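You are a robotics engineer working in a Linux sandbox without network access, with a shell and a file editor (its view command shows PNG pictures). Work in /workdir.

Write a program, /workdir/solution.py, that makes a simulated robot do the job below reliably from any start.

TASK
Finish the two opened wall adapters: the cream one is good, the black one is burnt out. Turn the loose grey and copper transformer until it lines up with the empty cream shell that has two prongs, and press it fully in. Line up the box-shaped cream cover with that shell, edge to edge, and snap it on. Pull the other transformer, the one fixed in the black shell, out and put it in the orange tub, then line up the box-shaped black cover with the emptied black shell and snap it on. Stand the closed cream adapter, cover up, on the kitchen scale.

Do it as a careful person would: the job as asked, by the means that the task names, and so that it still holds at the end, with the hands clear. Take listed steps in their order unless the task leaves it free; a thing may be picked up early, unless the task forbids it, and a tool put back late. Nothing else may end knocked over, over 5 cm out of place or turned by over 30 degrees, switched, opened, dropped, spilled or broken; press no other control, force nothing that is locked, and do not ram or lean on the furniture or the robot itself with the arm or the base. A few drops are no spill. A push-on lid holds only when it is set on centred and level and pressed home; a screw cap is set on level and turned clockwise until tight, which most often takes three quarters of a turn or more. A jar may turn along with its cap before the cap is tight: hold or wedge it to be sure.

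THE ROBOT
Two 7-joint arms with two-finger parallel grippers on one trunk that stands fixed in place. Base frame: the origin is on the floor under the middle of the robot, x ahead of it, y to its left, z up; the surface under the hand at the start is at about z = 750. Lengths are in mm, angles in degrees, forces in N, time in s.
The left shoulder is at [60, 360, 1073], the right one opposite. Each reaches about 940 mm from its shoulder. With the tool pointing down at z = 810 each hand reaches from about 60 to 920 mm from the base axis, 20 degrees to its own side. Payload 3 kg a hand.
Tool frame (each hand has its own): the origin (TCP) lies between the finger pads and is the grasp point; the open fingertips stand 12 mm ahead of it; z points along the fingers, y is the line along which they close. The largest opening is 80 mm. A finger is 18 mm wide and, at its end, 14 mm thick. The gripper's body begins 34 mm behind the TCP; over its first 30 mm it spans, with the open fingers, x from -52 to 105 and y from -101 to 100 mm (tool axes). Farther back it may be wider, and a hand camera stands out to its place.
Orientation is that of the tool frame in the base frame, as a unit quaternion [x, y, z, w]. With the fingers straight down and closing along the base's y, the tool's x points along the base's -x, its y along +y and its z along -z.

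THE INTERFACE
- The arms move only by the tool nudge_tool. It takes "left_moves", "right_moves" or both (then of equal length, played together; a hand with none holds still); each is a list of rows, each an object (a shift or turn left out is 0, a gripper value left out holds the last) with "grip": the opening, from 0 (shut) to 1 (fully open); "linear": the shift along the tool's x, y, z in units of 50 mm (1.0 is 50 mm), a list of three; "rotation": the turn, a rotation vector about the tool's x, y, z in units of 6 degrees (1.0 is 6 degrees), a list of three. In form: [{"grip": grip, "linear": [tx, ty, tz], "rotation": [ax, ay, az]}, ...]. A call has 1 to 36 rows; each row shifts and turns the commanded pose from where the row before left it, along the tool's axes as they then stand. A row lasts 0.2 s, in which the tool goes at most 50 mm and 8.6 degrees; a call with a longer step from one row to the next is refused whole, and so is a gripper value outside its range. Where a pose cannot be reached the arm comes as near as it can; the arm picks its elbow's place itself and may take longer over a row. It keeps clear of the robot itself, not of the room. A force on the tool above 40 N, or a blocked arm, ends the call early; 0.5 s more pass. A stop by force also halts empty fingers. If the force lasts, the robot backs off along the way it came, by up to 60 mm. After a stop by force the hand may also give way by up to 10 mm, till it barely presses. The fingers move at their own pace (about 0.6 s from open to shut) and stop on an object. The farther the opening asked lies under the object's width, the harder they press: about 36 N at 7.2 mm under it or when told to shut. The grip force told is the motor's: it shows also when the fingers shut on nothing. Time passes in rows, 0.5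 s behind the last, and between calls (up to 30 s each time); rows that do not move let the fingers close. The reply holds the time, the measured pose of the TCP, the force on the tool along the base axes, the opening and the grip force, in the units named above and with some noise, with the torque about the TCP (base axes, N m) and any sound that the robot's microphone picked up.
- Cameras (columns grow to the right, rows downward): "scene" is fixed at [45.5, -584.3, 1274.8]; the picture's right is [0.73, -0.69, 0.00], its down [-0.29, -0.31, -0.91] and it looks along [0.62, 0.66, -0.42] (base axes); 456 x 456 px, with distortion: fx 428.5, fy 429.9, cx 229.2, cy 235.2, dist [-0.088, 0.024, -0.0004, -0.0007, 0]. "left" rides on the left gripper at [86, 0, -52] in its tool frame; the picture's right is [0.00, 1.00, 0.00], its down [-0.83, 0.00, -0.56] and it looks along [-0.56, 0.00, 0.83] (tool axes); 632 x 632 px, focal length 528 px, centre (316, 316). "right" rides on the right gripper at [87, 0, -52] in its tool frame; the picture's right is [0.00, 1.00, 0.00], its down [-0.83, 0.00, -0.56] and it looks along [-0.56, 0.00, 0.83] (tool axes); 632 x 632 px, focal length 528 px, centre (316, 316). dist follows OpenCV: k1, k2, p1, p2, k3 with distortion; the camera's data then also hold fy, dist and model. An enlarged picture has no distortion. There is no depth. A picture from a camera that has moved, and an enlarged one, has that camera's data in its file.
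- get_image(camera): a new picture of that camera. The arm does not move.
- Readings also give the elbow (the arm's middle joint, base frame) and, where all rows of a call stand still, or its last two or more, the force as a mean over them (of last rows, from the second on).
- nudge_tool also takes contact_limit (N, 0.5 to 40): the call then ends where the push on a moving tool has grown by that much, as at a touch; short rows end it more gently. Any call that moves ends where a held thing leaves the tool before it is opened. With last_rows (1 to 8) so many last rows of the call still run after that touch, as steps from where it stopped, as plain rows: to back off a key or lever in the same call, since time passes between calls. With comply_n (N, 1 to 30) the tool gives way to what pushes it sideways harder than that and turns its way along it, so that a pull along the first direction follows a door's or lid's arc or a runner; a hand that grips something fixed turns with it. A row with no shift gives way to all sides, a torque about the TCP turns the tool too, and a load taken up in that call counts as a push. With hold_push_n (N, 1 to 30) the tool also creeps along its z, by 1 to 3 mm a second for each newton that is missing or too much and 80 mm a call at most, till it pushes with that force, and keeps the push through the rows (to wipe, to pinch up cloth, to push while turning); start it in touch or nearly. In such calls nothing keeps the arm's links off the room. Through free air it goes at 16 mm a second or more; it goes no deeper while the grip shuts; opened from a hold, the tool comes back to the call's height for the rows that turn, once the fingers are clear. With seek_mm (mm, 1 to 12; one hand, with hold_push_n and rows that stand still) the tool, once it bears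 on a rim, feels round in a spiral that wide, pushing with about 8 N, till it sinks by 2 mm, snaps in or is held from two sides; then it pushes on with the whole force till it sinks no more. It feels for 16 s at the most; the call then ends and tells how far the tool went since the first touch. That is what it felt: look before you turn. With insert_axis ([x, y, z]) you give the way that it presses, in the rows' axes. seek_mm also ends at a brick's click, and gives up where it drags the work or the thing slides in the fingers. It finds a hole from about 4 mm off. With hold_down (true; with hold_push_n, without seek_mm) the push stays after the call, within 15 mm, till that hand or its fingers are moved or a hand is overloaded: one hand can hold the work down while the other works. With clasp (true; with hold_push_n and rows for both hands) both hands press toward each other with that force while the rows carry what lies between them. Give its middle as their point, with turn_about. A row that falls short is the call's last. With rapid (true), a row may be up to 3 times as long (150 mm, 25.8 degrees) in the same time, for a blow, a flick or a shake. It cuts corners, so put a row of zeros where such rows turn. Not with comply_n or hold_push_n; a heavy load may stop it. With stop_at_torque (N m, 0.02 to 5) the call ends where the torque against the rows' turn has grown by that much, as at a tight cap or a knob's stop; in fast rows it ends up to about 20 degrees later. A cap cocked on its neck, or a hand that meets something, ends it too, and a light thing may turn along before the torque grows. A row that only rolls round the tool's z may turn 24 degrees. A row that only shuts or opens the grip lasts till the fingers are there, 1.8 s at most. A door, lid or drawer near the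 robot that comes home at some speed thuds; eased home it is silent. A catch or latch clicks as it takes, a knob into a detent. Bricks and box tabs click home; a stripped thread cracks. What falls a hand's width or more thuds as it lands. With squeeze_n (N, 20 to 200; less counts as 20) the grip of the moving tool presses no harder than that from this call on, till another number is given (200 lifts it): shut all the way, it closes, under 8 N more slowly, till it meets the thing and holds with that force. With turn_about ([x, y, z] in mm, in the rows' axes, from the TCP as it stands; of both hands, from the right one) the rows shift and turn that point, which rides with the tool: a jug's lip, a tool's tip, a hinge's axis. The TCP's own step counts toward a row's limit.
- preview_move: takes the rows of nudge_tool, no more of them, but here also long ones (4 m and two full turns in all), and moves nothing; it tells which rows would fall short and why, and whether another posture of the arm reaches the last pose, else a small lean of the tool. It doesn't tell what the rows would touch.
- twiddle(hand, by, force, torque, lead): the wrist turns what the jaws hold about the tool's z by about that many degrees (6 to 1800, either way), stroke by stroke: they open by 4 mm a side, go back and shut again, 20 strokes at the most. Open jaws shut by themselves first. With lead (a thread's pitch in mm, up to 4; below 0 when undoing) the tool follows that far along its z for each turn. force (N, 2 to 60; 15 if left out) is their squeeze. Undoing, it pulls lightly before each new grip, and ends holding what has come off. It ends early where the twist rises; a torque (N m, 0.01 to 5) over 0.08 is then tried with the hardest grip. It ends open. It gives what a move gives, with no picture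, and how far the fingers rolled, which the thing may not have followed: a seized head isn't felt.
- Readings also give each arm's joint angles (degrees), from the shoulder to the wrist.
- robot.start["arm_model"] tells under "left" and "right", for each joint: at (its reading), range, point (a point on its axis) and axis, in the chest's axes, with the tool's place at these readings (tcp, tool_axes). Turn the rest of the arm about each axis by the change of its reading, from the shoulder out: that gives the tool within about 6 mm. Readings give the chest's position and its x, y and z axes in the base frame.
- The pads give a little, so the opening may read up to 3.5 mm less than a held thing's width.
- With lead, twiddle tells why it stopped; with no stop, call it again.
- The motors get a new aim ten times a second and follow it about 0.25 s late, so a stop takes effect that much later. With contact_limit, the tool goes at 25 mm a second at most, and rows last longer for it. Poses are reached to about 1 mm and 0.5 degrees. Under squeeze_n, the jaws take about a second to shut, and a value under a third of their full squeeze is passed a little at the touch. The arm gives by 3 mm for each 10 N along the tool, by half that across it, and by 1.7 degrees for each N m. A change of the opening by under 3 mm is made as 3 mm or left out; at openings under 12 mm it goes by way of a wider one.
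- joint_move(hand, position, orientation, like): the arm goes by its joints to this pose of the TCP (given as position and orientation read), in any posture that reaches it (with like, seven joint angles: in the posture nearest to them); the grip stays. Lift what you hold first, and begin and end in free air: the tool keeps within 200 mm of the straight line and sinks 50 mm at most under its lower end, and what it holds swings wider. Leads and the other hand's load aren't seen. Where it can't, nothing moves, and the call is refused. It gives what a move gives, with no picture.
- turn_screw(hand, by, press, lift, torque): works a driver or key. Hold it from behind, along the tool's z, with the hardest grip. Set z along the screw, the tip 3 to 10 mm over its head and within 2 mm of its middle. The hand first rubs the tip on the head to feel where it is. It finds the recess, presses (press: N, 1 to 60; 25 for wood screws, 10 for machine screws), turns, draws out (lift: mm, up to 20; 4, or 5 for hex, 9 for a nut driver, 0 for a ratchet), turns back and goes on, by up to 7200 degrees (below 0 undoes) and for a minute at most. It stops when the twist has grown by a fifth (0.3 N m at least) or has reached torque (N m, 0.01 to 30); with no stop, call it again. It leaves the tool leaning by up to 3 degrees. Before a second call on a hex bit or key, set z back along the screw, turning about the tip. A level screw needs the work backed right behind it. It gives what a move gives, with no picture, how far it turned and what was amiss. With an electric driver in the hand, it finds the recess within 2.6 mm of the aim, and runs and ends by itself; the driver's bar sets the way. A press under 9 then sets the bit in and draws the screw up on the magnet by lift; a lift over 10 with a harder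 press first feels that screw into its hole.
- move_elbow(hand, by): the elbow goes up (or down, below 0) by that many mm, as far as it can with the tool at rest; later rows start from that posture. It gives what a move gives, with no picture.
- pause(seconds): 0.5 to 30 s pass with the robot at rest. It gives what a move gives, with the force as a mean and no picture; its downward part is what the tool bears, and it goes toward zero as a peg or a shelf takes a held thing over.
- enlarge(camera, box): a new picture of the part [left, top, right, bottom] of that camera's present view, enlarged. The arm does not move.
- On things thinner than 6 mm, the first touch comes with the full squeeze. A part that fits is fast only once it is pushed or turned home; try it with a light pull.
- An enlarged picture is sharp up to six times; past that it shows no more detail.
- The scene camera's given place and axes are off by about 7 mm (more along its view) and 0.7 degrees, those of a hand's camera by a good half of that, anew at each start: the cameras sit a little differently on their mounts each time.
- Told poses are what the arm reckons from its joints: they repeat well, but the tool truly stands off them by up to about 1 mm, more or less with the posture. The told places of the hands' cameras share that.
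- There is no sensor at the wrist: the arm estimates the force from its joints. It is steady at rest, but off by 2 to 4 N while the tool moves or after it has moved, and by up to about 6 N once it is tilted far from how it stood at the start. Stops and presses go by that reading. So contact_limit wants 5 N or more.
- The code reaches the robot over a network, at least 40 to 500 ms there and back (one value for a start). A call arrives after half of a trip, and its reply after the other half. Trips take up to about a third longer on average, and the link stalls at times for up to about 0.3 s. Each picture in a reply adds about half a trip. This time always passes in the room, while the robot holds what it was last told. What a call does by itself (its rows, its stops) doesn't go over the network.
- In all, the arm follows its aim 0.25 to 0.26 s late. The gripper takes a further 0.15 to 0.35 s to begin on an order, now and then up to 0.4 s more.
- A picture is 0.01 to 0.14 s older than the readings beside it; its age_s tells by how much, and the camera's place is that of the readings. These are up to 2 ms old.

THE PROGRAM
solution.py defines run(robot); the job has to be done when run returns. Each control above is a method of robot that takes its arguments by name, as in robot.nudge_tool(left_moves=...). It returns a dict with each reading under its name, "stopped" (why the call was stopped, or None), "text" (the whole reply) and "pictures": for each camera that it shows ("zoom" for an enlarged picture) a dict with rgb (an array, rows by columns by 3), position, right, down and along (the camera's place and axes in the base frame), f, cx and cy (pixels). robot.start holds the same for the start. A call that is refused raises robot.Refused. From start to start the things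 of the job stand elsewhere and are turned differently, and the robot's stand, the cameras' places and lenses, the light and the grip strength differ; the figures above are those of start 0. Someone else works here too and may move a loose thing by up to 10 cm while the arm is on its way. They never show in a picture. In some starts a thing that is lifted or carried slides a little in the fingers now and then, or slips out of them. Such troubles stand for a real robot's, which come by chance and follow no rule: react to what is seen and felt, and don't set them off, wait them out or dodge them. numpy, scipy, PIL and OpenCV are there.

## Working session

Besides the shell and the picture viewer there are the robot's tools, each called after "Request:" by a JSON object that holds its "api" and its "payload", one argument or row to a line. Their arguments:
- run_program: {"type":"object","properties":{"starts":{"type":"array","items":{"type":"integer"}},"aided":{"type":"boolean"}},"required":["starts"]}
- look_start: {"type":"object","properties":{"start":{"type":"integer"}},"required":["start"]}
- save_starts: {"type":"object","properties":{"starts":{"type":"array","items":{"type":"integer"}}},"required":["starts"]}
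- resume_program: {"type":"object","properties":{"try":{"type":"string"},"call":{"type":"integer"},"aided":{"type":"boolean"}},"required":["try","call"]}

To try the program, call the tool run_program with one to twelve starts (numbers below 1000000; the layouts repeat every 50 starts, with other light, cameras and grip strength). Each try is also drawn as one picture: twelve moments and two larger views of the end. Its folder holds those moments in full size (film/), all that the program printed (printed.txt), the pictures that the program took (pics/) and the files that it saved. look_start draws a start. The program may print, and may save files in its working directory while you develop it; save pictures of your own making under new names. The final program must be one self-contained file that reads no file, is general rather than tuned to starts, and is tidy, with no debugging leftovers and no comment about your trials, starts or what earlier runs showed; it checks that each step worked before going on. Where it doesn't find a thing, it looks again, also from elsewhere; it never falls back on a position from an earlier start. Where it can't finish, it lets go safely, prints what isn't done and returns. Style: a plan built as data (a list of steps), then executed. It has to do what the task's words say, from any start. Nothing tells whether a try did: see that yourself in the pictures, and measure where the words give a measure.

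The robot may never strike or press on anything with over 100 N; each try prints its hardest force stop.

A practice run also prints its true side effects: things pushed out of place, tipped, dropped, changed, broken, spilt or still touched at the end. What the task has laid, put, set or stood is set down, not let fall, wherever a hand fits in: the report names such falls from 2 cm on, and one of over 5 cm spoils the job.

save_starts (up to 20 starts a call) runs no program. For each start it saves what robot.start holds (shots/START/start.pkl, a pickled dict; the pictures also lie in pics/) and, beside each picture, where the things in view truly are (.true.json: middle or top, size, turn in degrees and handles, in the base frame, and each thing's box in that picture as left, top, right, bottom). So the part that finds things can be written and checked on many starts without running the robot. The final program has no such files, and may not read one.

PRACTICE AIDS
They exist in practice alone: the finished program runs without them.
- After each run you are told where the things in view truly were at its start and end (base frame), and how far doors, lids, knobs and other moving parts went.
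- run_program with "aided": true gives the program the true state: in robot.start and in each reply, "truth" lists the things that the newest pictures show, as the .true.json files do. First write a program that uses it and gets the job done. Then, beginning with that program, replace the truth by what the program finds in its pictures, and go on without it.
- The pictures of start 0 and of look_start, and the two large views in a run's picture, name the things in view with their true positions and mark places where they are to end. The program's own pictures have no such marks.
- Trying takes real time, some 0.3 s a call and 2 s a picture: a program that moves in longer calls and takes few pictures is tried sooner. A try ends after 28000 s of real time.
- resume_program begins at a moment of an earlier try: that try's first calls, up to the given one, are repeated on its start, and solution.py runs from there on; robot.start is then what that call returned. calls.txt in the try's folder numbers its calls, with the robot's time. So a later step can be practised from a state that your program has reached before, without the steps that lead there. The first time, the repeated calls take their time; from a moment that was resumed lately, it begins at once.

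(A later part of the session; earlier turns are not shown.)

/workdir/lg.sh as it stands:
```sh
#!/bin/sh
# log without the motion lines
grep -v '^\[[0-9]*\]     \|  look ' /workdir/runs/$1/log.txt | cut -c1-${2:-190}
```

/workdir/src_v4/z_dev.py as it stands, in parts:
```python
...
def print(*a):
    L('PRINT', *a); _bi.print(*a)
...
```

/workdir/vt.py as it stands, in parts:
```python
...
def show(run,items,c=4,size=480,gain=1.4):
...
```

Request:
{"api": "run_program", "payload": {
  "starts": [31,33,7,12,10,6,26,36,2,16,20,39],
  "aided": true
}}

```text
start 31: the program ran to its end; ended at 1263 s after 596 calls; force stops 7, the hardest at 45 N; side effects: none; picture: runs/036_start31/film.png
truly, at the start (base frame, mm): adapter transformer middle [546.0, -77.0, 769.0], turned -124.0 degrees; cream adapter shell top [473.0, -269.0, 753.0], turned 138.0 degrees; wall adapter middle [475.0, -279.0, 761.0], turned 138.0 degrees; adapter transformer middle [608.0, 73.0, 772.0], turned -90.0 degrees; copper tub middle [830.0, 310.0, 782.0], turned -88.0 degrees; wall adapter middle [607.0, 78.0, 761.0], turned -90.0 degrees; kitchen scale pan top [838.0, 100.0, 768.0], turned -90.0 degrees; adapter cover middle [600.0, 220.0, 765.0], turned -90.0 degrees; adapter cover middle [620.0, -320.0, 765.0], turned -90.0 degrees; kitchen scale tare button middle [734.0, 45.0, 769.0], slid to -0.0 (shut 0.0, open 2.0); kitchen scale middle [820.0, 100.0, 759.0], turned -90.0 degrees
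truly, at the end (base frame, mm): cream adapter shell top [838.0, 100.0, 771.0], turned -119.0 degrees; wall adapter middle [848.0, 104.0, 779.0], turned -119.0 degrees; adapter transformer middle [806.0, 316.0, 773.0], turned 2.0 degrees; copper tub middle [830.0, 310.0, 782.0], turned -88.0 degrees; wall adapter middle [606.0, 78.0, 761.0], turned -90.0 degrees
truly, parts that move: kitchen scale tare button slides from 0 (shut) to 2 (open) mm: -0 at the start, -0 to -0 on the way, -0 at the end
Trouble (press the loose transformer into the cream shell): the loose transformer did not snap home.
Trouble (press the loose transformer into the cream shell): the loose transformer did not snap home.
Trouble (press the loose transformer into the cream shell): the loose transformer did not snap home.
Trouble (press the loose transformer into the cream shell): the loose transformer did not snap home.
Trouble (press the loose transformer into the cream shell): the loose transformer did not snap home.
Trouble (snap the black cover on): the black cover slipped out of the fingers.
Trouble (snap the black cover on): the black cover slipped out of the fingers.
All steps are done.
calls 596 pics 107 robot s 1263.0 real s 2246

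start 33: the program ran to its end; ended at 743 s after 426 calls; force stops 2, the hardest at 43 N; side effects: none; picture: runs/036_start33/film.png
truly, at the start (base frame, mm): adapter transformer middle [479.0, -17.0, 769.0], turned 60.0 degrees; cream adapter shell top [499.0, -361.0, 753.0], turned 151.0 degrees; wall adapter middle [503.0, -371.0, 761.0], turned 151.0 degrees; adapter transformer middle [608.0, 23.0, 772.0], turned -90.0 degrees; copper tub middle [614.0, 322.0, 782.0], turned -177.0 degrees; wall adapter middle [607.0, 28.0, 761.0], turned -90.0 degrees; kitchen scale pan top [838.0, 50.0, 768.0], turned -90.0 degrees; adapter cover middle [600.0, 170.0, 765.0], turned -90.0 degrees; adapter cover middle [620.0, -370.0, 765.0], turned -90.0 degrees; small copper coil middle [645.0, 283.0, 760.0], turned -179.0 degrees; kitchen scale tare button middle [734.0, -5.0, 769.0], slid to -0.0 (shut 0.0, open 2.0); kitchen scale middle [820.0, 50.0, 759.0], turned -90.0 degrees
truly, at the end (base frame, mm): cream adapter shell top [836.0, 50.0, 771.0], turned -119.0 degrees; wall adapter middle [845.0, 54.0, 779.0], turned -119.0 degrees; adapter transformer middle [609.0, 350.0, 773.0], turned 3.0 degrees; copper tub middle [614.0, 322.0, 782.0], turned -177.0 degrees; wall adapter middle [607.0, 27.0, 761.0], turned -90.0 degrees; kitchen scale pan top [838.0, 50.0, 768.0], turned -90.0 degrees
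truly, parts that move: kitchen scale tare button slides from 0 (shut) to 2 (open) mm: -0 at the start, -0 to -0 on the way, -0 at the end
Trouble (press the loose transformer into the cream shell): the loose transformer did not snap home.
Trouble (press the loose transformer into the cream shell): the loose transformer did not snap home.
All steps are done.
calls 426 pics 79 robot s 743.0 real s 1390

start 7: the program ran to its end; ended at 848 s after 481 calls; force stops 4, the hardest at 56 N; side effects: none; picture: runs/036_start7/film.png
truly, at the start (base frame, mm): adapter transformer middle [666.0, -282.0, 769.0], turned -22.0 degrees; cream adapter shell top [441.0, -75.0, 753.0], turned 89.0 degrees; wall adapter middle [434.0, -83.0, 761.0], turned 89.0 degrees; adapter transformer middle [558.0, 73.0, 772.0], turned -90.0 degrees; copper tub middle [780.0, 310.0, 782.0], turned -88.0 degrees; wall adapter middle [557.0, 78.0, 761.0], turned -90.0 degrees; kitchen scale pan top [788.0, 100.0, 768.0], turned -90.0 degrees; adapter cover middle [550.0, 220.0, 765.0], turned -90.0 degrees; adapter cover middle [570.0, -320.0, 765.0], turned -90.0 degrees; kitchen scale tare button middle [684.0, 45.0, 769.0], slid to -0.0 (shut 0.0, open 2.0); bundled power cord middle [718.0, -102.0, 763.0], turned -90.0 degrees; small copper coil middle [820.0, 340.0, 760.0], turned -90.0 degrees; kitchen scale middle [770.0, 100.0, 759.0], turned -90.0 degrees; boards tub middle [784.0, 500.0, 782.0], turned -92.0 degrees
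truly, at the end (base frame, mm): adapter transformer middle [425.0, -72.0, 773.0], turned 92.0 degrees; cream adapter shell top [433.0, -68.0, 753.0], turned 94.0 degrees; wall adapter middle [427.0, -77.0, 761.0], turned 94.0 degrees; adapter transformer middle [558.0, 73.0, 772.0], turned -90.0 degrees; copper tub middle [780.0, 310.0, 782.0], turned -88.0 degrees; wall adapter middle [557.0, 78.0, 761.0], turned -90.0 degrees; adapter cover middle [570.0, -320.0, 765.0], turned -90.0 degrees; adapter cover middle [550.0, 220.0, 765.0], turned -90.0 degrees
truly, parts that move: kitchen scale tare button slides from 0 (shut) to 2 (open) mm: -0 at the start, -0 to -0 on the way, -0 at the end
Trouble (press the loose transformer into the cream shell): the loose transformer did not snap home.
Trouble (press the loose transformer into the cream shell): the loose transformer did not snap home.
Trouble (press the loose transformer into the cream shell): the loose transformer did not snap home.
Trouble (press the loose transformer into the cream shell): the loose transformer did not snap home.
Trouble (press the loose transformer into the cream shell): the loose transformer did not snap home.
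Trouble (press the loose transformer into the cream shell): the loose transformer did not snap home.
Trouble (press the loose transformer into the cream shell): the loose transformer did not snap home.
Trouble (press the loose transformer into the cream shell): the loose transformer did not snap home.
Not done: press the loose transformer into the cream shell; snap the cream cover on; pull the transformer out of the black shell; put that transformer in the orange tub; snap the black cover on; stand the black adapter as it stood; stand the cream adapter on the scale; take the hands away.
calls 481 pics 83 robot s 848.0 real s 1791

start 12: the program ran to its end; ended at 550 s after 359 calls; force stops 3, the hardest at 43 N; side effects: none; picture: runs/036_start12/film.png
truly, at the start (base frame, mm): adapter transformer middle [578.0, -234.0, 769.0], turned -31.0 degrees; cream adapter shell top [537.0, -491.0, 753.0], turned 172.0 degrees; wall adapter middle [544.0, -499.0, 761.0], turned 172.0 degrees; adapter transformer middle [558.0, 23.0, 772.0], turned -90.0 degrees; copper tub middle [780.0, 260.0, 782.0], turned -88.0 degrees; wall adapter middle [557.0, 28.0, 761.0], turned -90.0 degrees; kitchen scale pan top [788.0, 50.0, 768.0], turned -90.0 degrees; adapter cover middle [570.0, -370.0, 765.0], turned -90.0 degrees; adapter cover middle [550.0, 170.0, 765.0], turned -90.0 degrees; kitchen scale tare button middle [684.0, -5.0, 769.0], slid to -0.0 (shut 0.0, open 2.0); kitchen scale middle [770.0, 50.0, 759.0], turned -90.0 degrees; small copper coil middle [820.0, 290.0, 760.0], turned -90.0 degrees; bundled power cord middle [718.0, -152.0, 763.0], turned -90.0 degrees
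truly, at the end (base frame, mm): cream adapter shell top [788.0, 48.0, 771.0], turned 136.0 degrees; wall adapter middle [789.0, 38.0, 779.0], turned 136.0 degrees; adapter transformer middle [755.0, 267.0, 773.0], turned 2.0 degrees; copper tub middle [780.0, 260.0, 782.0], turned -88.0 degrees; wall adapter middle [557.0, 29.0, 761.0], turned -89.0 degrees; kitchen scale pan top [788.0, 50.0, 768.0], turned -90.0 degrees
truly, parts that move: kitchen scale tare button slides from 0 (shut) to 2 (open) mm: -0 at the start, -0 to -0 on the way, -0 at the end
Trouble (press the loose transformer into the cream shell): the fingers did not get hold of the loose transformer.
Trouble (press the loose transformer into the cream shell): the loose transformer did not snap home.
All steps are done.
calls 359 pics 71 robot s 549.5 real s 1014

start 10: the program ran to its end; ended at 1158 s after 675 calls; force stops 7, the hardest at 51 N; side effects: none; picture: runs/036_start10/film.png
truly, at the start (base frame, mm): adapter transformer middle [570.0, -69.0, 769.0], turned -112.0 degrees; cream adapter shell top [380.0, -40.0, 753.0], turned -55.0 degrees; wall adapter middle [381.0, -30.0, 761.0], turned -55.0 degrees; adapter transformer middle [508.0, 73.0, 772.0], turned -90.0 degrees; copper tub middle [730.0, 310.0, 782.0], turned -88.0 degrees; wall adapter middle [507.0, 78.0, 761.0], turned -90.0 degrees; kitchen scale pan top [738.0, 100.0, 768.0], turned -90.0 degrees; adapter cover middle [500.0, 220.0, 765.0], turned -90.0 degrees; bundled power cord middle [668.0, -102.0, 763.0], turned -90.0 degrees; cord strain relief middle [819.0, -47.0, 818.0], turned -81.0 degrees; adapter cover middle [520.0, -320.0, 765.0], turned -90.0 degrees; power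 lead middle [764.0, -51.0, 767.0]; inner power wire middle [856.0, -50.0, 820.0]; gold cable connector middle [773.0, -322.0, 756.0], turned -167.0 degrees; kitchen scale tare button middle [634.0, 45.0, 769.0], slid to -0.0 (shut 0.0, open 2.0); antenna cable end middle [810.0, -305.0, 761.0]
truly, at the end (base frame, mm): cream adapter shell top [738.0, 100.0, 771.0], turned -30.0 degrees; wall adapter middle [735.0, 109.0, 779.0], turned -30.0 degrees; adapter transformer middle [705.0, 316.0, 773.0], turned 2.0 degrees; copper tub middle [730.0, 310.0, 782.0], turned -88.0 degrees; wall adapter middle [507.0, 79.0, 761.0], turned -90.0 degrees; kitchen scale pan top [738.0, 100.0, 768.0], turned -90.0 degrees; boards tub middle [734.0, 500.0, 782.0], turned -92.0 degrees
truly, parts that move: kitchen scale tare button slides from 0 (shut) to 2 (open) mm: -0 at the start, -0 to -0 on the way, -0 at the end
Trouble (press the loose transformer into the cream shell): the loose transformer did not snap home.
Trouble (press the loose transformer into the cream shell): the loose transformer did not snap home.
Trouble (press the loose transformer into the cream shell): the loose transformer did not snap home.
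Trouble (press the loose transformer into the cream shell): the loose transformer did not snap home.
Trouble (press the loose transformer into the cream shell): the loose transformer did not snap home.
Trouble (press the loose transformer into the cream shell): the loose transformer did not snap home.
Trouble (press the loose transformer into the cream shell): the loose transformer did not snap home.
All steps are done.
calls 675 pics 115 robot s 1158.1 real s 2256

start 6: the program ran to its end; ended at 893 s after 481 calls; force stops 4, the hardest at 50 N; side effects: none; picture: runs/036_start6/film.png
truly, at the start (base frame, mm): adapter transformer middle [791.0, -183.0, 769.0], turned 112.0 degrees; cream adapter shell top [482.0, -150.0, 753.0], turned 18.0 degrees; wall adapter middle [472.0, -146.0, 761.0], turned 18.0 degrees; adapter transformer middle [608.0, 123.0, 772.0], turned -90.0 degrees; copper tub middle [831.0, 333.0, 782.0], turned 90.0 degrees; wall adapter middle [607.0, 128.0, 761.0], turned -90.0 degrees; kitchen scale pan top [838.0, 150.0, 768.0], turned -90.0 degrees; adapter cover middle [620.0, -270.0, 765.0], turned -90.0 degrees; adapter cover middle [600.0, 270.0, 765.0], turned -90.0 degrees; bundled power cord middle [768.0, -53.0, 763.0], turned -90.0 degrees
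truly, at the end (base frame, mm): adapter transformer middle [502.0, -150.0, 773.0], turned 17.0 degrees; cream adapter shell top [507.0, -157.0, 753.0], turned 17.0 degrees; wall adapter middle [498.0, -153.0, 761.0], turned 17.0 degrees; adapter transformer middle [608.0, 123.0, 772.0], turned -90.0 degrees; copper tub middle [831.0, 333.0, 782.0], turned 90.0 degrees; wall adapter middle [607.0, 128.0, 761.0], turned -90.0 degrees; kitchen scale pan top [838.0, 150.0, 768.0], turned -90.0 degrees; adapter cover middle [600.0, 270.0, 765.0], turned -90.0 degrees; adapter cover middle [620.0, -270.0, 765.0], turned -90.0 degrees
truly, parts that move: kitchen scale tare button slides from 0 (shut) to 2 (open) mm: -0 at the start, -0 to -0 on the way, -0 at the end
Trouble (press the loose transformer into the cream shell): the loose transformer did not snap home.
Trouble (press the loose transformer into the cream shell): the loose transformer did not snap home.
Trouble (press the loose transformer into the cream shell): the loose transformer did not snap home.
Trouble (press the loose transformer into the cream shell): the loose transformer did not snap home.
Trouble (press the loose transformer into the cream shell): the loose transformer did not snap home.
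Trouble (press the loose transformer into the cream shell): the loose transformer did not snap home.
Trouble (press the loose transformer into the cream shell): the loose transformer did not snap home.
Trouble (press the loose transformer into the cream shell): the loose transformer did not snap home.
Not done: press the loose transformer into the cream shell; snap the cream cover on; pull the transformer out of the black shell; put that transformer in the orange tub; snap the black cover on; stand the black adapter as it stood; stand the cream adapter on the scale; take the hands away.
calls 481 pics 83 robot s 892.5 real s 1948

start 26: the program ran to its end; ended at 813 s after 481 calls; force stops 9, the hardest at 68 N; side effects: none; picture: runs/036_start26/film.png
truly, at the start (base frame, mm): adapter transformer middle [360.0, -49.0, 769.0], turned 3.0 degrees; cream adapter shell top [466.0, -210.0, 753.0], turned 22.0 degrees; wall adapter middle [456.0, -207.0, 761.0], turned 22.0 degrees; adapter transformer middle [408.0, 73.0, 772.0], turned -90.0 degrees; copper tub middle [854.0, 410.0, 782.0], turned -179.0 degrees; wall adapter middle [407.0, 78.0, 761.0], turned -90.0 degrees; kitchen scale pan top [638.0, 100.0, 768.0], turned -90.0 degrees; boards tub middle [634.0, 500.0, 782.0], turned -92.0 degrees; small circuit board middle [670.0, 500.0, 761.0], turned -78.0 degrees; kitchen scale middle [620.0, 100.0, 759.0], turned -90.0 degrees; adapter cover middle [400.0, 220.0, 765.0], turned -90.0 degrees; bundled power cord middle [568.0, -102.0, 763.0], turned -90.0 degrees; cord strain relief middle [719.0, -47.0, 818.0], turned -81.0 degrees; slim hard drive middle [844.0, 171.0, 788.0], turned 47.0 degrees; adapter cover middle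 [420.0, -320.0, 765.0], turned -90.0 degrees; inner power wire middle [756.0, -50.0, 820.0]
truly, at the end (base frame, mm): adapter transformer middle [476.0, -212.0, 773.0], turned 21.0 degrees; cream adapter shell top [482.0, -218.0, 753.0], turned 21.0 degrees; wall adapter middle [472.0, -215.0, 761.0], turned 21.0 degrees; adapter transformer middle [408.0, 73.0, 772.0], turned -90.0 degrees; copper tub middle [854.0, 410.0, 782.0], turned -179.0 degrees; wall adapter middle [407.0, 78.0, 761.0], turned -90.0 degrees; kitchen scale pan top [638.0, 100.0, 768.0], turned -90.0 degrees; adapter cover middle [420.0, -320.0, 765.0], turned -90.0 degrees; boards tub middle [634.0, 500.0, 782.0], turned -92.0 degrees; adapter cover middle [400.0, 220.0, 765.0], turned -90.0 degrees; wire tub middle [638.0, 690.0, 782.0], turned -89.0 degrees; gold cable connector middle [673.0, -322.0, 756.0], turned -167.0 degrees
truly, parts that move: kitchen scale tare button slides from 0 (shut) to 2 (open) mm: -0 at the start, -0 to -0 on the way, -0 at the end
Trouble (press the loose transformer into the cream shell): the loose transformer did not snap home.
Trouble (press the loose transformer into the cream shell): the loose transformer did not snap home.
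Trouble (press the loose transformer into the cream shell): the loose transformer did not snap home.
Trouble (press the loose transformer into the cream shell): the loose transformer did not snap home.
Trouble (press the loose transformer into the cream shell): the loose transformer did not snap home.
Trouble (press the loose transformer into the cream shell): the loose transformer did not snap home.
Trouble (press the loose transformer into the cream shell): the loose transformer did not snap home.
Trouble (press the loose transformer into the cream shell): the loose transformer did not snap home.
Not done: press the loose transformer into the cream shell; snap the cream cover on; pull the transformer out of the black shell; put that transformer in the orange tub; snap the black cover on; stand the black adapter as it stood; stand the cream adapter on the scale; take the hands away.
calls 481 pics 83 robot s 812.9 real s 1961

start 36: the program ran to its end; ended at 943 s after 481 calls; force stops 4, the hardest at 42 N; side effects: none; picture: runs/036_start36/film.png
truly, at the start (base frame, mm): adapter transformer middle [591.0, -222.0, 769.0], turned -130.0 degrees; cream adapter shell top [689.0, -263.0, 753.0], turned -94.0 degrees; wall adapter middle [696.0, -256.0, 761.0], turned -94.0 degrees; adapter transformer middle [558.0, 73.0, 772.0], turned -90.0 degrees; copper tub middle [780.0, 310.0, 782.0], turned -88.0 degrees; wall adapter middle [557.0, 78.0, 761.0], turned -90.0 degrees; kitchen scale pan top [788.0, 100.0, 768.0], turned -90.0 degrees; adapter cover middle [550.0, 220.0, 765.0], turned -90.0 degrees; adapter cover middle [570.0, -320.0, 765.0], turned -90.0 degrees; kitchen scale tare button middle [684.0, 45.0, 769.0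], slid to -0.0 (shut 0.0, open 2.0); kitchen scale middle [770.0, 100.0, 759.0], turned -90.0 degrees; bundled power cord middle [718.0, -102.0, 763.0], turned -90.0 degrees
truly, at the end (base frame, mm): adapter transformer middle [684.0, -284.0, 773.0], turned -95.0 degrees; cream adapter shell top [676.0, -287.0, 753.0], turned -94.0 degrees; wall adapter middle [683.0, -279.0, 761.0], turned -94.0 degrees; adapter transformer middle [558.0, 73.0, 772.0], turned -90.0 degrees; copper tub middle [780.0, 310.0, 782.0], turned -88.0 degrees; wall adapter middle [557.0, 78.0, 761.0], turned -90.0 degrees; kitchen scale pan top [788.0, 100.0, 768.0], turned -90.0 degrees; adapter cover middle [570.0, -320.0, 765.0], turned -90.0 degrees; adapter cover middle [550.0, 220.0, 765.0], turned -90.0 degrees
truly, parts that move: kitchen scale tare button slides from 0 (shut) to 2 (open) mm: -0 at the start, -0 to -0 on the way, -0 at the end
Trouble (press the loose transformer into the cream shell): the loose transformer did not snap home.
Trouble (press the loose transformer into the cream shell): the loose transformer did not snap home.
Trouble (press the loose transformer into the cream shell): the loose transformer did not snap home.
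Trouble (press the loose transformer into the cream shell): the loose transformer did not snap home.
Trouble (press the loose transformer into the cream shell): the loose transformer did not snap home.
Trouble (press the loose transformer into the cream shell): the loose transformer did not snap home.
Trouble (press the loose transformer into the cream shell): the loose transformer did not snap home.
Trouble (press the loose transformer into the cream shell): the loose transformer did not snap home.
Not done: press the loose transformer into the cream shell; snap the cream cover on; pull the transformer out of the black shell; put that transformer in the orange tub; snap the black cover on; stand the black adapter as it stood; stand the cream adapter on the scale; take the hands away.
calls 481 pics 83 robot s 943.4 real s 1910

start 2: the program ran to its end; ended at 616 s after 376 calls; force stops 1, the hardest at 41 N; side effects: none; picture: runs/036_start2/film.png
truly, at the start (base frame, mm): adapter transformer middle [494.0, 26.0, 769.0], turned 61.0 degrees; cream adapter shell top [723.0, -378.0, 753.0], turned -178.0 degrees; wall adapter middle [731.0, -384.0, 761.0], turned -178.0 degrees; adapter transformer middle [608.0, 23.0, 772.0], turned -90.0 degrees; copper tub middle [830.0, 260.0, 782.0], turned -88.0 degrees; wall adapter middle [607.0, 28.0, 761.0], turned -90.0 degrees; kitchen scale pan top [838.0, 50.0, 768.0], turned -90.0 degrees; adapter cover middle [600.0, 170.0, 765.0], turned -90.0 degrees; small copper coil middle [870.0, 290.0, 760.0], turned -90.0 degrees; kitchen scale tare button middle [734.0, -5.0, 769.0], slid to -0.0 (shut 0.0, open 2.0); kitchen scale middle [820.0, 50.0, 759.0], turned -90.0 degrees;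 adapter cover middle [620.0, -370.0, 765.0], turned -90.0 degrees; boards tub middle [834.0, 450.0, 782.0], turned -92.0 degrees; small circuit board middle [870.0, 450.0, 761.0], turned -78.0 degrees
truly, at the end (base frame, mm): cream adapter shell top [838.0, 50.0, 771.0], turned -120.0 degrees; wall adapter middle [847.0, 53.0, 779.0], turned -120.0 degrees; adapter transformer middle [804.0, 267.0, 773.0], turned 2.0 degrees; copper tub middle [830.0, 260.0, 782.0], turned -88.0 degrees; wall adapter middle [607.0, 28.0, 761.0], turned -90.0 degrees; kitchen scale pan top [838.0, 50.0, 768.0], turned -90.0 degrees
truly, parts that move: kitchen scale tare button slides from 0 (shut) to 2 (open) mm: -0 at the start, -0 to -0 on the way, -0 at the end
Trouble (press the loose transformer into the cream shell): the loose transformer slipped out of the fingers.
Trouble (press the loose transformer into the cream shell): the loose transformer did not snap home.
All steps are done.
calls 376 pics 74 robot s 615.9 real s 1063

start 16: the program ran to its end; ended at 674 s after 322 calls; force stops 1, the hardest at 40 N; side effects: none; picture: runs/036_start16/film.png
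truly, at the start (base frame, mm): adapter transformer middle [253.0, -213.0, 769.0], turned -80.0 degrees; cream adapter shell top [312.0, -77.0, 753.0], turned 11.0 degrees; wall adapter middle [303.0, -72.0, 761.0], turned 11.0 degrees; adapter transformer middle [408.0, 73.0, 772.0], turned -90.0 degrees; copper tub middle [630.0, 310.0, 782.0], turned -88.0 degrees; wall adapter middle [407.0, 78.0, 761.0], turned -90.0 degrees; kitchen scale pan top [638.0, 100.0, 768.0], turned -90.0 degrees; bundled power cord middle [568.0, -102.0, 763.0], turned -90.0 degrees; adapter cover middle [420.0, -320.0, 765.0], turned -90.0 degrees; small copper coil middle [670.0, 340.0, 760.0], turned -90.0 degrees; gold cable connector middle [673.0, -322.0, 756.0], turned -167.0 degrees; antenna cable end middle [710.0, -305.0, 761.0]; cord strain relief middle [719.0, -47.0, 818.0], turned -81.0 degrees; kitchen scale middle [620.0, 100.0, 759.0], turned -90.0 degrees; adapter cover middle [400.0, 220.0, 765.0], turned -90.0 degrees; antenna lead middle [757.0, -296.0, 774.0]
truly, at the end (base frame, mm): cream adapter shell top [638.0, 99.0, 771.0], turned 45.0 degrees; wall adapter middle [628.0, 98.0, 779.0], turned 45.0 degrees; adapter transformer middle [685.0, 344.0, 779.0], turned -135.0 degrees; copper tub middle [630.0, 310.0, 782.0], turned -88.0 degrees; wall adapter middle [407.0, 79.0, 761.0], turned -90.0 degrees; boards tub middle [634.0, 500.0, 782.0], turned -92.0 degrees; small circuit board middle [670.0, 500.0, 761.0], turned -78.0 degrees; gold cable connector middle [673.0, -322.0, 756.0], turned -167.0 degrees
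truly, parts that move: kitchen scale tare button slides from 0 (shut) to 2 (open) mm: -0 at the start, -0 to -0 on the way, -0 at the end
Trouble (press the loose transformer into the cream shell): the fingers did not get hold of the loose transformer.
Trouble (snap the cream cover on): the cream cover slipped out of the fingers.
Trouble (pull the transformer out of the black shell): the open black adapter slipped out of the fingers.
Trouble (put that transformer in the orange tub): the burnt transformer slipped out of the fingers.
All steps are done.
calls 322 pics 72 robot s 674.0 real s 1160

start 20: the program ran to its end; ended at 1119 s after 404 calls; force stops 0; side effects: black adapter was pushed out of place; picture: runs/036_start20/film.png
truly, at the start (base frame, mm): adapter transformer middle [480.0, -311.0, 769.0], turned 56.0 degrees; cream adapter shell top [720.0, -268.0, 753.0], turned -159.0 degrees; wall adapter middle [730.0, -271.0, 761.0], turned -159.0 degrees; adapter transformer middle [608.0, 73.0, 772.0], turned -90.0 degrees; copper tub middle [830.0, 310.0, 782.0], turned -88.0 degrees; wall adapter middle [607.0, 78.0, 761.0], turned -90.0 degrees; kitchen scale pan top [838.0, 100.0, 768.0], turned -90.0 degrees; adapter cover middle [600.0, 220.0, 765.0], turned -90.0 degrees; adapter cover middle [620.0, -320.0, 765.0], turned -90.0 degrees; kitchen scale tare button middle [734.0, 45.0, 769.0], slid to -0.0 (shut 0.0, open 2.0); kitchen scale middle [820.0, 100.0, 759.0], turned -90.0 degrees
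truly, at the end (base frame, mm): cream adapter shell top [716.0, -270.0, 753.0], turned -158.0 degrees; wall adapter middle [725.0, -273.0, 761.0], turned -158.0 degrees; adapter transformer middle [801.0, 228.0, 785.0], turned 4.0 degrees; copper tub middle [830.0, 290.0, 782.0], turned -85.0 degrees; wall adapter middle [601.0, 83.0, 761.0], turned -55.0 degrees; kitchen scale pan top [838.0, 100.0, 768.0], turned -90.0 degrees; adapter cover middle [600.0, 220.0, 765.0], turned -90.0 degrees
truly, parts that move: kitchen scale tare button slides from 0 (shut) to 2 (open) mm: -0 at the start, -0 to -0 on the way, -0 at the end
Trouble (press the loose transformer into the cream shell): the loose transformer did not snap home.
Trouble (put that transformer in the orange tub): the burnt transformer slipped out of the fingers.
Trouble (put that transformer in the orange tub): the burnt transformer is not to be seen.
Trouble (put that transformer in the orange tub): the burnt transformer is not to be seen.
Trouble (put that transformer in the orange tub): the burnt transformer is not to be seen.
Trouble (put that transformer in the orange tub): the burnt transformer is not to be seen.
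Trouble (put that transformer in the orange tub): the burnt transformer is not to be seen.
Trouble (put that transformer in the orange tub): the burnt transformer is not to be seen.
Trouble (put that transformer in the orange tub): the burnt transformer is not to be seen.
Not done: put that transformer in the orange tub; snap the black cover on; stand the black adapter as it stood; stand the cream adapter on the scale; take the hands away.
calls 404 pics 120 robot s 1119.4 real s 2550

start 39: the program ran to its end; ended at 939 s after 481 calls; force stops 27, the hardest at 80 N; side effects: none; picture: runs/036_start39/film.png
truly, at the start (base frame, mm): adapter transformer middle [492.0, -149.0, 769.0], turned -168.0 degrees; cream adapter shell top [371.0, -223.0, 753.0], turned 13.0 degrees; wall adapter middle [362.0, -219.0, 761.0], turned 13.0 degrees; adapter transformer middle [458.0, 123.0, 772.0], turned -90.0 degrees; copper tub middle [612.0, 338.0, 782.0], turned 93.0 degrees; wall adapter middle [457.0, 128.0, 761.0], turned -90.0 degrees; kitchen scale pan top [688.0, 150.0, 768.0], turned -90.0 degrees; adapter cover middle [470.0, -270.0, 765.0], turned -90.0 degrees; small copper coil middle [572.0, 307.0, 760.0], turned 91.0 degrees; kitchen scale middle [670.0, 150.0, 759.0], turned -90.0 degrees; bundled power cord middle [618.0, -52.0, 763.0], turned -90.0 degrees; gold cable connector middle [723.0, -272.0, 756.0], turned -167.0 degrees; antenna cable end middle [760.0, -255.0, 761.0]; kitchen scale tare button middle [584.0, 95.0, 769.0], slid to -0.0 (shut 0.0, open 2.0); adapter cover middle [450.0, 270.0, 765.0], turned -90.0 degrees; antenna lead middle [807.0, -246.0, 774.0]
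truly, at the end (base frame, mm): adapter transformer middle [388.0, -222.0, 773.0], turned 19.0 degrees; cream adapter shell top [393.0, -228.0, 753.0], turned 18.0 degrees; wall adapter middle [384.0, -224.0, 761.0], turned 18.0 degrees; adapter transformer middle [458.0, 123.0, 772.0], turned -90.0 degrees; copper tub middle [612.0, 338.0, 782.0], turned 93.0 degrees; wall adapter middle [457.0, 128.0, 761.0], turned -90.0 degrees; kitchen scale pan top [688.0, 150.0, 768.0], turned -90.0 degrees; adapter cover middle [450.0, 270.0, 765.0], turned -90.0 degrees; adapter cover middle [484.0, -274.0, 765.0], turned -94.0 degrees; small copper coil middle [572.0, 307.0, 760.0], turned 91.0 degrees; boards tub middle [684.0, 550.0, 782.0], turned -92.0 degrees
truly, parts that move: kitchen scale tare button slides from 0 (shut) to 2 (open) mm: -0 at the start, -0 to -0 on the way, -0 at the end
Trouble (press the loose transformer into the cream shell): the loose transformer did not snap home.
Trouble (press the loose transformer into the cream shell): the loose transformer did not snap home.
Trouble (press the loose transformer into the cream shell): the loose transformer did not snap home.
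Trouble (press the loose transformer into the cream shell): the loose transformer did not snap home.
Trouble (press the loose transformer into the cream shell): the loose transformer did not snap home.
Trouble (press the loose transformer into the cream shell): the loose transformer did not snap home.
Trouble (press the loose transformer into the cream shell): the loose transformer did not snap home.
Trouble (press the loose transformer into the cream shell): the loose transformer did not snap home.
Not done: press the loose transformer into the cream shell; snap the cream cover on; pull the transformer out of the black shell; put that transformer in the orange tub; snap the black cover on; stand the black adapter as it stood; stand the cream adapter on the scale; take the hands away.
calls 481 pics 83 robot s 938.5 real s 2059
```

```bash
cd /workdir; cat > sh.py <<'EOF'
import re,sys
run,a,b=sys.argv[1],int(sys.argv[2]),int(sys.argv[3])
for l in open(f'/workdir/runs/{run}/log.txt'):
    m=re.match(r'\[(\d+)\]',l)
    if m and a<=int(m[1])<=b and '  look ' not in l:
        l=re.sub(r"stopped in row (\d+) \(\w+ hand\)",r"S\1",l.rstrip()); l=re.sub(r"the force on the tool passed its limit at (\d+) N.*",r"LIM\1",l); l=re.sub("the force on the tool changed.*","touch",l); l=re.sub(r' j7 \S+','',l); l=re.sub(r'\] +','] ',l)
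        print(l[:int(sys.argv[4]) if len(sys.argv)>4 else 130])
EOF
python sh.py 036_start7 64 106; ./lg.sh 036_start20 230 | grep -A12 'STEP put that' | tail -n +3 | head -24
```

```text
[64] r 1  (440.9 -75.0 793.9 y179.1 l1.6) F [-0.5, -0.6, 0.8] w 57.6
[65] r 4  (441.1 -72.5 858.2 y179.1 l1.6) F [-0.4, 0.2, -0.1] w 57.6
[66] REC v026 loose transformer True (440.8 -74.9 753.0 y88.8 l0.0) moved 0.6 0.0 ERR(0.2 1.3 -1.0 y-0.2) tilt0 0.85/0.9 0.62/0.9 
[67] r 1  (440.8 -76.0 856.5 y179.1 l0.4) F [-0.5, 0.4, -0.1] w 57.6
[68] r 1  (440.9 -75.9 856.5 y179.1 l0.4) F [-0.5, 0.3, -0.2] w 57.6
[69] REC v027 loose transformer True (440.8 -74.7 753.0 y88.7 l0.0) moved 0.1 0.1 ERR(0.4 1.2 -1.0 y-0.3) tilt0 0.85/0.9 0.62/0.9 
[70] r 1  (441.5 -73.9 828.1 y178.6 l0.3) F [-0.3, -2.4, -0.7] w 57.6
[71] r 1 8 (440.3 -75.1 791.8 y178.6 l0.2) F [-0.1, -0.8, 0.6] w 57.6
[72] r 1  (440.1 -75.8 793.3 y178.6 l0.3) F [0.3, -0.2, 3.7] w 43.8
[73] r 1  (440.1 -75.8 793.3 y178.6 l0.3) F [0.3, -0.3, 3.5] w 43.8
[74] r 1 30 (440.9 -74.6 793.1 y178.5 l0.3) F [-0.9, -2.3, 7.7] w 43.8
[75] r 1 30 (440.7 -74.5 793.1 y178.6 l0.4) F [1.5, -2.1, 8.2] w 43.8
[76] r 1 30 (440.6 -74.4 793.0 y178.6 l0.4) F [-1.2, -1.5, 14.7] w 43.8
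[77] r 1 30 (440.7 -74.3 793.0 y178.6 l0.4) F [-1.7, -2.1, 19.1] w 43.8
[78] r 1 30 (440.7 -74.5 793.0 y178.6 l0.3) F [2.8, -0.1, 19.0] w 43.8
[79] r 1 30 (440.7 -74.3 792.9 y178.6 l0.5) F [-3.2, -0.8, 27.9] w 43.8
[80] r 1 30 (440.7 -74.4 792.9 y178.6 l0.5) F [2.3, -0.7, 28.6] w 43.8
[81] r 1 30 (440.7 -74.4 792.9 y178.6 l0.4) F [0.3, 0.5, 31.6] w 43.8
[82] r 1 30 (440.7 -74.3 792.9 y178.6 l0.6) F [0.2, -1.9, 36.6] w 43.8
[83] r 1 30 (440.7 -74.4 792.9 y178.6 l0.5) F [1.0, 0.5, 32.2] w 43.8
[84] r 1 30 (441.2 -74.1 792.9 y178.6 l0.6) F [-0.3, -0.9, 2.5] w 43.8 ['S1: LIM56
[85] r 1 30 (441.5 -73.8 792.6 y178.5 l0.8) F [-5.8, -4.8, 13.6] w 43.8
[86] r 1 30 (441.6 -73.4 792.5 y178.6 l1.2) F [-1.3, -7.7, 21.9] w 43.8
[87] r 1 30 (441.3 -73.3 792.5 y178.6 l0.9) F [5.1, -5.3, 30.0] w 43.8
[88] r 1 30 (440.5 -73.5 792.7 y178.6 l0.9) F [9.9, -1.4, 32.9] w 43.8
[89] r 1 30 (440.4 -74.1 792.8 y178.5 l0.7) F [6.4, 3.7, 34.1] w 43.8
[90] r 1 30 (440.2 -74.5 792.6 y178.7 l1.2) F [0.7, 6.1, 36.9] w 44.0
[91] r 1 30 (440.3 -74.6 792.6 y178.7 l1.1) F [-4.3, 6.3, 36.2] w 43.8
[92] r 1 30 (440.5 -74.5 792.5 y178.7 l1.1) F [-7.6, 3.0, 37.2] w 43.8
[93] r 1 30 (439.6 -76.9 792.6 y178.7 l0.7) F [1.7, 3.7, 10.0] w 44.0
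[94] r 1  (439.4 -76.9 791.9 y178.7 l0.8) F [-1.1, -0.2, 1.7] w 58.0
[95] r 4  (437.3 -78.8 852.9 y178.7 l0.6) F [0.3, -0.6, -1.2] w 58.0
[95] PRINT Trouble (press the loose transformer into the cream shell): the loose transformer did not snap home.
[95] STEP press the loose transformer into the cream shell t 168.3 cpu 40
[96] r 1  (437.5 -78.6 853.3 y178.7 l0.6) F [0.2, -0.4, -1.5] w 80.0
[97] r 6  (420.2 -67.8 1041.1 y156.3 l29.8) F [0.3, 0.0, -0.6] w 80.0
[99] r 15  (450.8 -56.2 1041.5 y66.7 l30.1) F [-0.5, -0.7, -0.7] w 80.0
[100] REC v028 cream shell True (440.9 -75.2 750.0 y89.4 l0.0) moved 0.7 0.5 ERR(0.9 -0.3 0.0 y0.4) tilt0 0.87/0.9 0.76/0.9 0.2s
[100] ANY [28, 29] loose transformer True (440.8 -75.1 753.0 y88.6 l0.0) side 0 lean 0 propped False ERR(1.0 0.3 -1.0 y-0.4) tilt0
[101] r 5  (454.3 -41.9 851.5 y66.6 l30.1) F [0.2, -0.1, 0.1] w 80.0
[102] ANY [30] loose transformer True (441.0 -74.7 753.0 y88.6 l0.0) side 0 lean 0 propped False ERR(1.5 0.1 -1.0 y-0.4) tilt0 0.7
[103] r 11  (441.5 -74.7 856.8 y-1.5 l0.3) F [0.3, 0.7, 0.4] w 80.0
[104] r 1  (441.3 -74.6 856.7 y-1.1 l0.1) F [-0.6, 0.6, 0.7] w 58.0
[105] REC v031 loose transformer True (441.7 -75.1 753.0 y88.7 l0.0) moved 0.9 0.1 ERR(1.1 -0.6 -1.0 y-0.3) tilt0 0.78/0.9 0.65/0.
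[106] r 1  (441.0 -74.9 827.4 y-1.1 l0.1) F [0.8, -0.2, 0.9] w 58.0
[241]   REC v050 burnt transformer True (594.4 65.7 753.0 y-55.7 l0.2) moved 0.9 0.1 ERR(-1.9 0.4 -1.0 y-0.7) tilt0 0.90/0.9 0.70/0.9 0.4s
[248] PRINT Trouble (put that transformer in the orange tub): the burnt transformer slipped out of the fingers.
[248] STEP put that transformer in the orange tub t 451.8 cpu 98
[253]   ANY [51, 52] burnt transformer False (807.4 310.7 810.0 y1.7 l0.2) side 0 lean 0 propped False ERR(9.1 90.0 44.0 y-2.3) tilt90 0.49/0.7 0.49/0.4 0.48/0.7 0.46/0.7 0.45/0.8 flat ['0.29/0.6'] 92.6s
[271]   ANY [53, 54, 55, 56, 57, 58, 59, 60] burnt transformer False (807.4 310.7 810.0 y1.7 l0.2) side 0 lean 0 propped False ERR(9.1 90.0 44.0 y-2.3) tilt90 0.67/0.1 0.65/0.1 0.61/0.4 0.58/0.8 0.57/0.4 flat ['0.23/0.9'] 161.1s
[271] PRINT Trouble (put that transformer in the orange tub): the burnt transformer is not to be seen.
[271] STEP put that transformer in the orange tub t 515.4 cpu 216
[275]   ANY [61, 62] burnt transformer False (807.4 310.7 810.0 y1.7 l0.2) side 0 lean 0 propped False ERR(9.1 90.0 44.0 y-2.3) tilt90 0.53/0.8 0.52/0.7 0.52/0.4 0.51/0.6 0.49/0.8 flat ['0.26/0.9'] 127.6s
[293]   ANY [63, 64, 65, 66, 67, 68, 69, 70] burnt transformer False (807.4 310.7 810.0 y1.7 l0.2) side 0 lean 0 propped False ERR(9.1 90.0 44.0 y-2.3) tilt90 0.59/0.7 0.57/0.6 0.55/0.8 0.55/0.8 0.55/0.7 flat ['0.23/0.8'] 169.4s
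[293] PRINT Trouble (put that transformer in the orange tub): the burnt transformer is not to be seen.
[293] STEP put that transformer in the orange tub t 608.6 cpu 338
[297]   ANY [71, 72] burnt transformer False (807.4 310.7 810.0 y1.7 l0.2) side 0 lean 0 propped False ERR(9.1 90.0 44.0 y-2.3) tilt90 0.54/0.6 0.54/0.6 0.52/0.6 0.51/0.3 0.50/0.3 flat ['0.28/0.6'] 56.2s
[315]   ANY [73, 74, 75, 76, 77, 78, 79, 80] burnt transformer False (807.4 310.7 810.0 y1.7 l0.2) side 0 lean 0 propped False ERR(9.1 90.0 44.0 y-2.3) tilt90 0.69/0.0 0.64/0.0 0.60/0.6 0.58/0.7 0.58/0.7 flat ['0.32/0.9'] 135.0s
[315] PRINT Trouble (put that transformer in the orange tub): the burnt transformer is not to be seen.
[315] STEP put that transformer in the orange tub t 703.0 cpu 444
[319]   ANY [81, 82] burnt transformer False (807.4 310.7 810.0 y1.7 l0.2) side 0 lean 0 propped False ERR(9.1 90.0 44.0 y-2.3) tilt90 0.52/0.6 0.51/0.6 0.51/0.3 0.50/0.6 0.48/0.6 flat ['0.34/0.9'] 59.9s
[337]   ANY [83, 84, 85, 86, 87, 88, 89, 90] burnt transformer False (807.4 310.7 810.0 y1.7 l0.2) side 0 lean 0 propped False ERR(9.1 90.0 44.0 y-2.3) tilt90 0.56/0.4 0.55/0.8 0.55/0.6 0.54/0.8 0.54/0.5 flat ['0.25/0.7'] 75.4s
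[337] PRINT Trouble (put that transformer in the orange tub): the burnt transformer is not to be seen.
[337] STEP put that transformer in the orange tub t 799.0 cpu 554
[341]   ANY [91, 92] burnt transformer False (807.4 310.7 810.0 y1.7 l0.2) side 0 lean 0 propped False ERR(9.1 90.0 44.0 y-2.3) tilt90 0.57/0.6 0.54/0.6 0.52/0.4 0.50/0.4 0.48/0.8 flat ['0.34/0.9'] 35.4s
[359]   ANY [93, 94, 95, 96, 97, 98, 99, 100] burnt transformer False (807.4 310.7 810.0 y1.7 l0.2) side 0 lean 0 propped False ERR(9.1 90.0 44.0 y-2.3) tilt90 0.59/0.6 0.58/0.8 0.56/0.6 0.55/0.7 0.55/0.7 flat ['0.28/0.8'] 64.1s
[359] PRINT Trouble (put that transformer in the orange tub): the burnt transformer is not to be seen.
[359] STEP put that transformer in the orange tub t 892.8 cpu 653
[363]   ANY [101, 102] burnt transformer False (807.4 310.7 810.0 y1.7 l0.2) side 0 lean 0 propped False ERR(9.1 90.0 44.0 y-2.3) tilt90 0.48/0.6 0.48/0.6 0.48/0.6 0.47/0.6 0.47/0.4 flat ['0.29/0.9'] 31.0s
```

```bash
cd /workdir; cp -r src src_grip; cp src_v4/* src/; python sh.py 036_start20 241 253 150; cat vt.py | sed -n 1,200p | grep -n "^def " ; python - <<'EOF'
from vt import *
show('036_start20',[(51,None),(52,None),(61,None),(54,None)],2,500,1.3)
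EOF
```

```text
[241] REC v050 burnt transformer True (594.4 65.7 753.0 y-55.7 l0.2) moved 0.9 0.1 ERR(-1.9 0.4 -1.0 y-0.7) tilt0 0.90/0.9 0.70/0.9 0.4s
[242] l 1  (594.3 65.3 826.1 y-146.0 l0.3) F [0.8, -0.8, 0.0] w 57.8
[243] l 1 8 (594.7 65.4 792.1 y-145.4 l0.3) F [0.0, -0.4, 0.8] w 57.8
[244] l 1  (594.5 65.5 792.9 y-145.6 l0.3) F [0.8, 0.3, 3.0] w 43.6
[245] l 1  (594.5 65.5 792.9 y-145.6 l0.3) F [0.6, 0.1, 3.2] w 43.6
[246] l 5  (595.0 66.2 872.2 y-145.4 l0.3) F [1.3, -0.5, -3.2] w 43.6
[247] l 17  (806.8 309.8 874.7 y-88.2 l0.3) F [0.5, -0.7, -2.1] w 43.6
[248] l 3 10 (807.4 310.5 849.9 y-88.3 l0.2) F [-1.2, 0.3, 1.3] w 29.7 ['S2: the held thing left the tool; the commanded pose is now the measured one'
[248] PRINT Trouble (put that transformer in the orange tub): the burnt transformer slipped out of the fingers.
[248] STEP put that transformer in the orange tub t 451.8 cpu 98
[249] l 1  (807.6 310.5 850.1 y-88.3 l0.4) F [-1.3, 0.4, 1.4] w 79.9
[250] l 7  (794.0 293.6 1040.1 y-123.7 l29.8) F [1.0, 0.9, 0.4] w 79.9
[252] l 14  (710.4 373.0 1015.7 y-33.6 l0.0) F [1.5, -0.7, 0.5] w 79.9
[253] ANY [51, 52] burnt transformer False (807.4 310.7 810.0 y1.7 l0.2) side 0 lean 0 propped False ERR(9.1 90.0 44.0 y-2.3) tilt90 0.49/0.7 0.49/0.4
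4:def loadview(f,mount=None):
10:def truths(truth):
20:def overlay(v,items,crop=True,size=600,gain=1.,text=''):
35:def sheet(ims,c=4,f='my/m.png'):
39:def render(v,shape,pose,others=(),size=300,gain=1.):
44:def lv(run,n):
48:def oth(v,*names): return [(new_thing(n).shape,p) for n,p in v.things.items() if n not in names]
49:def show(run,items,c=4,size=480,gain=1.4):
58:def tt(run,ns,r=80):
62:def offline(run, n):
72:def benchmap(w):
```

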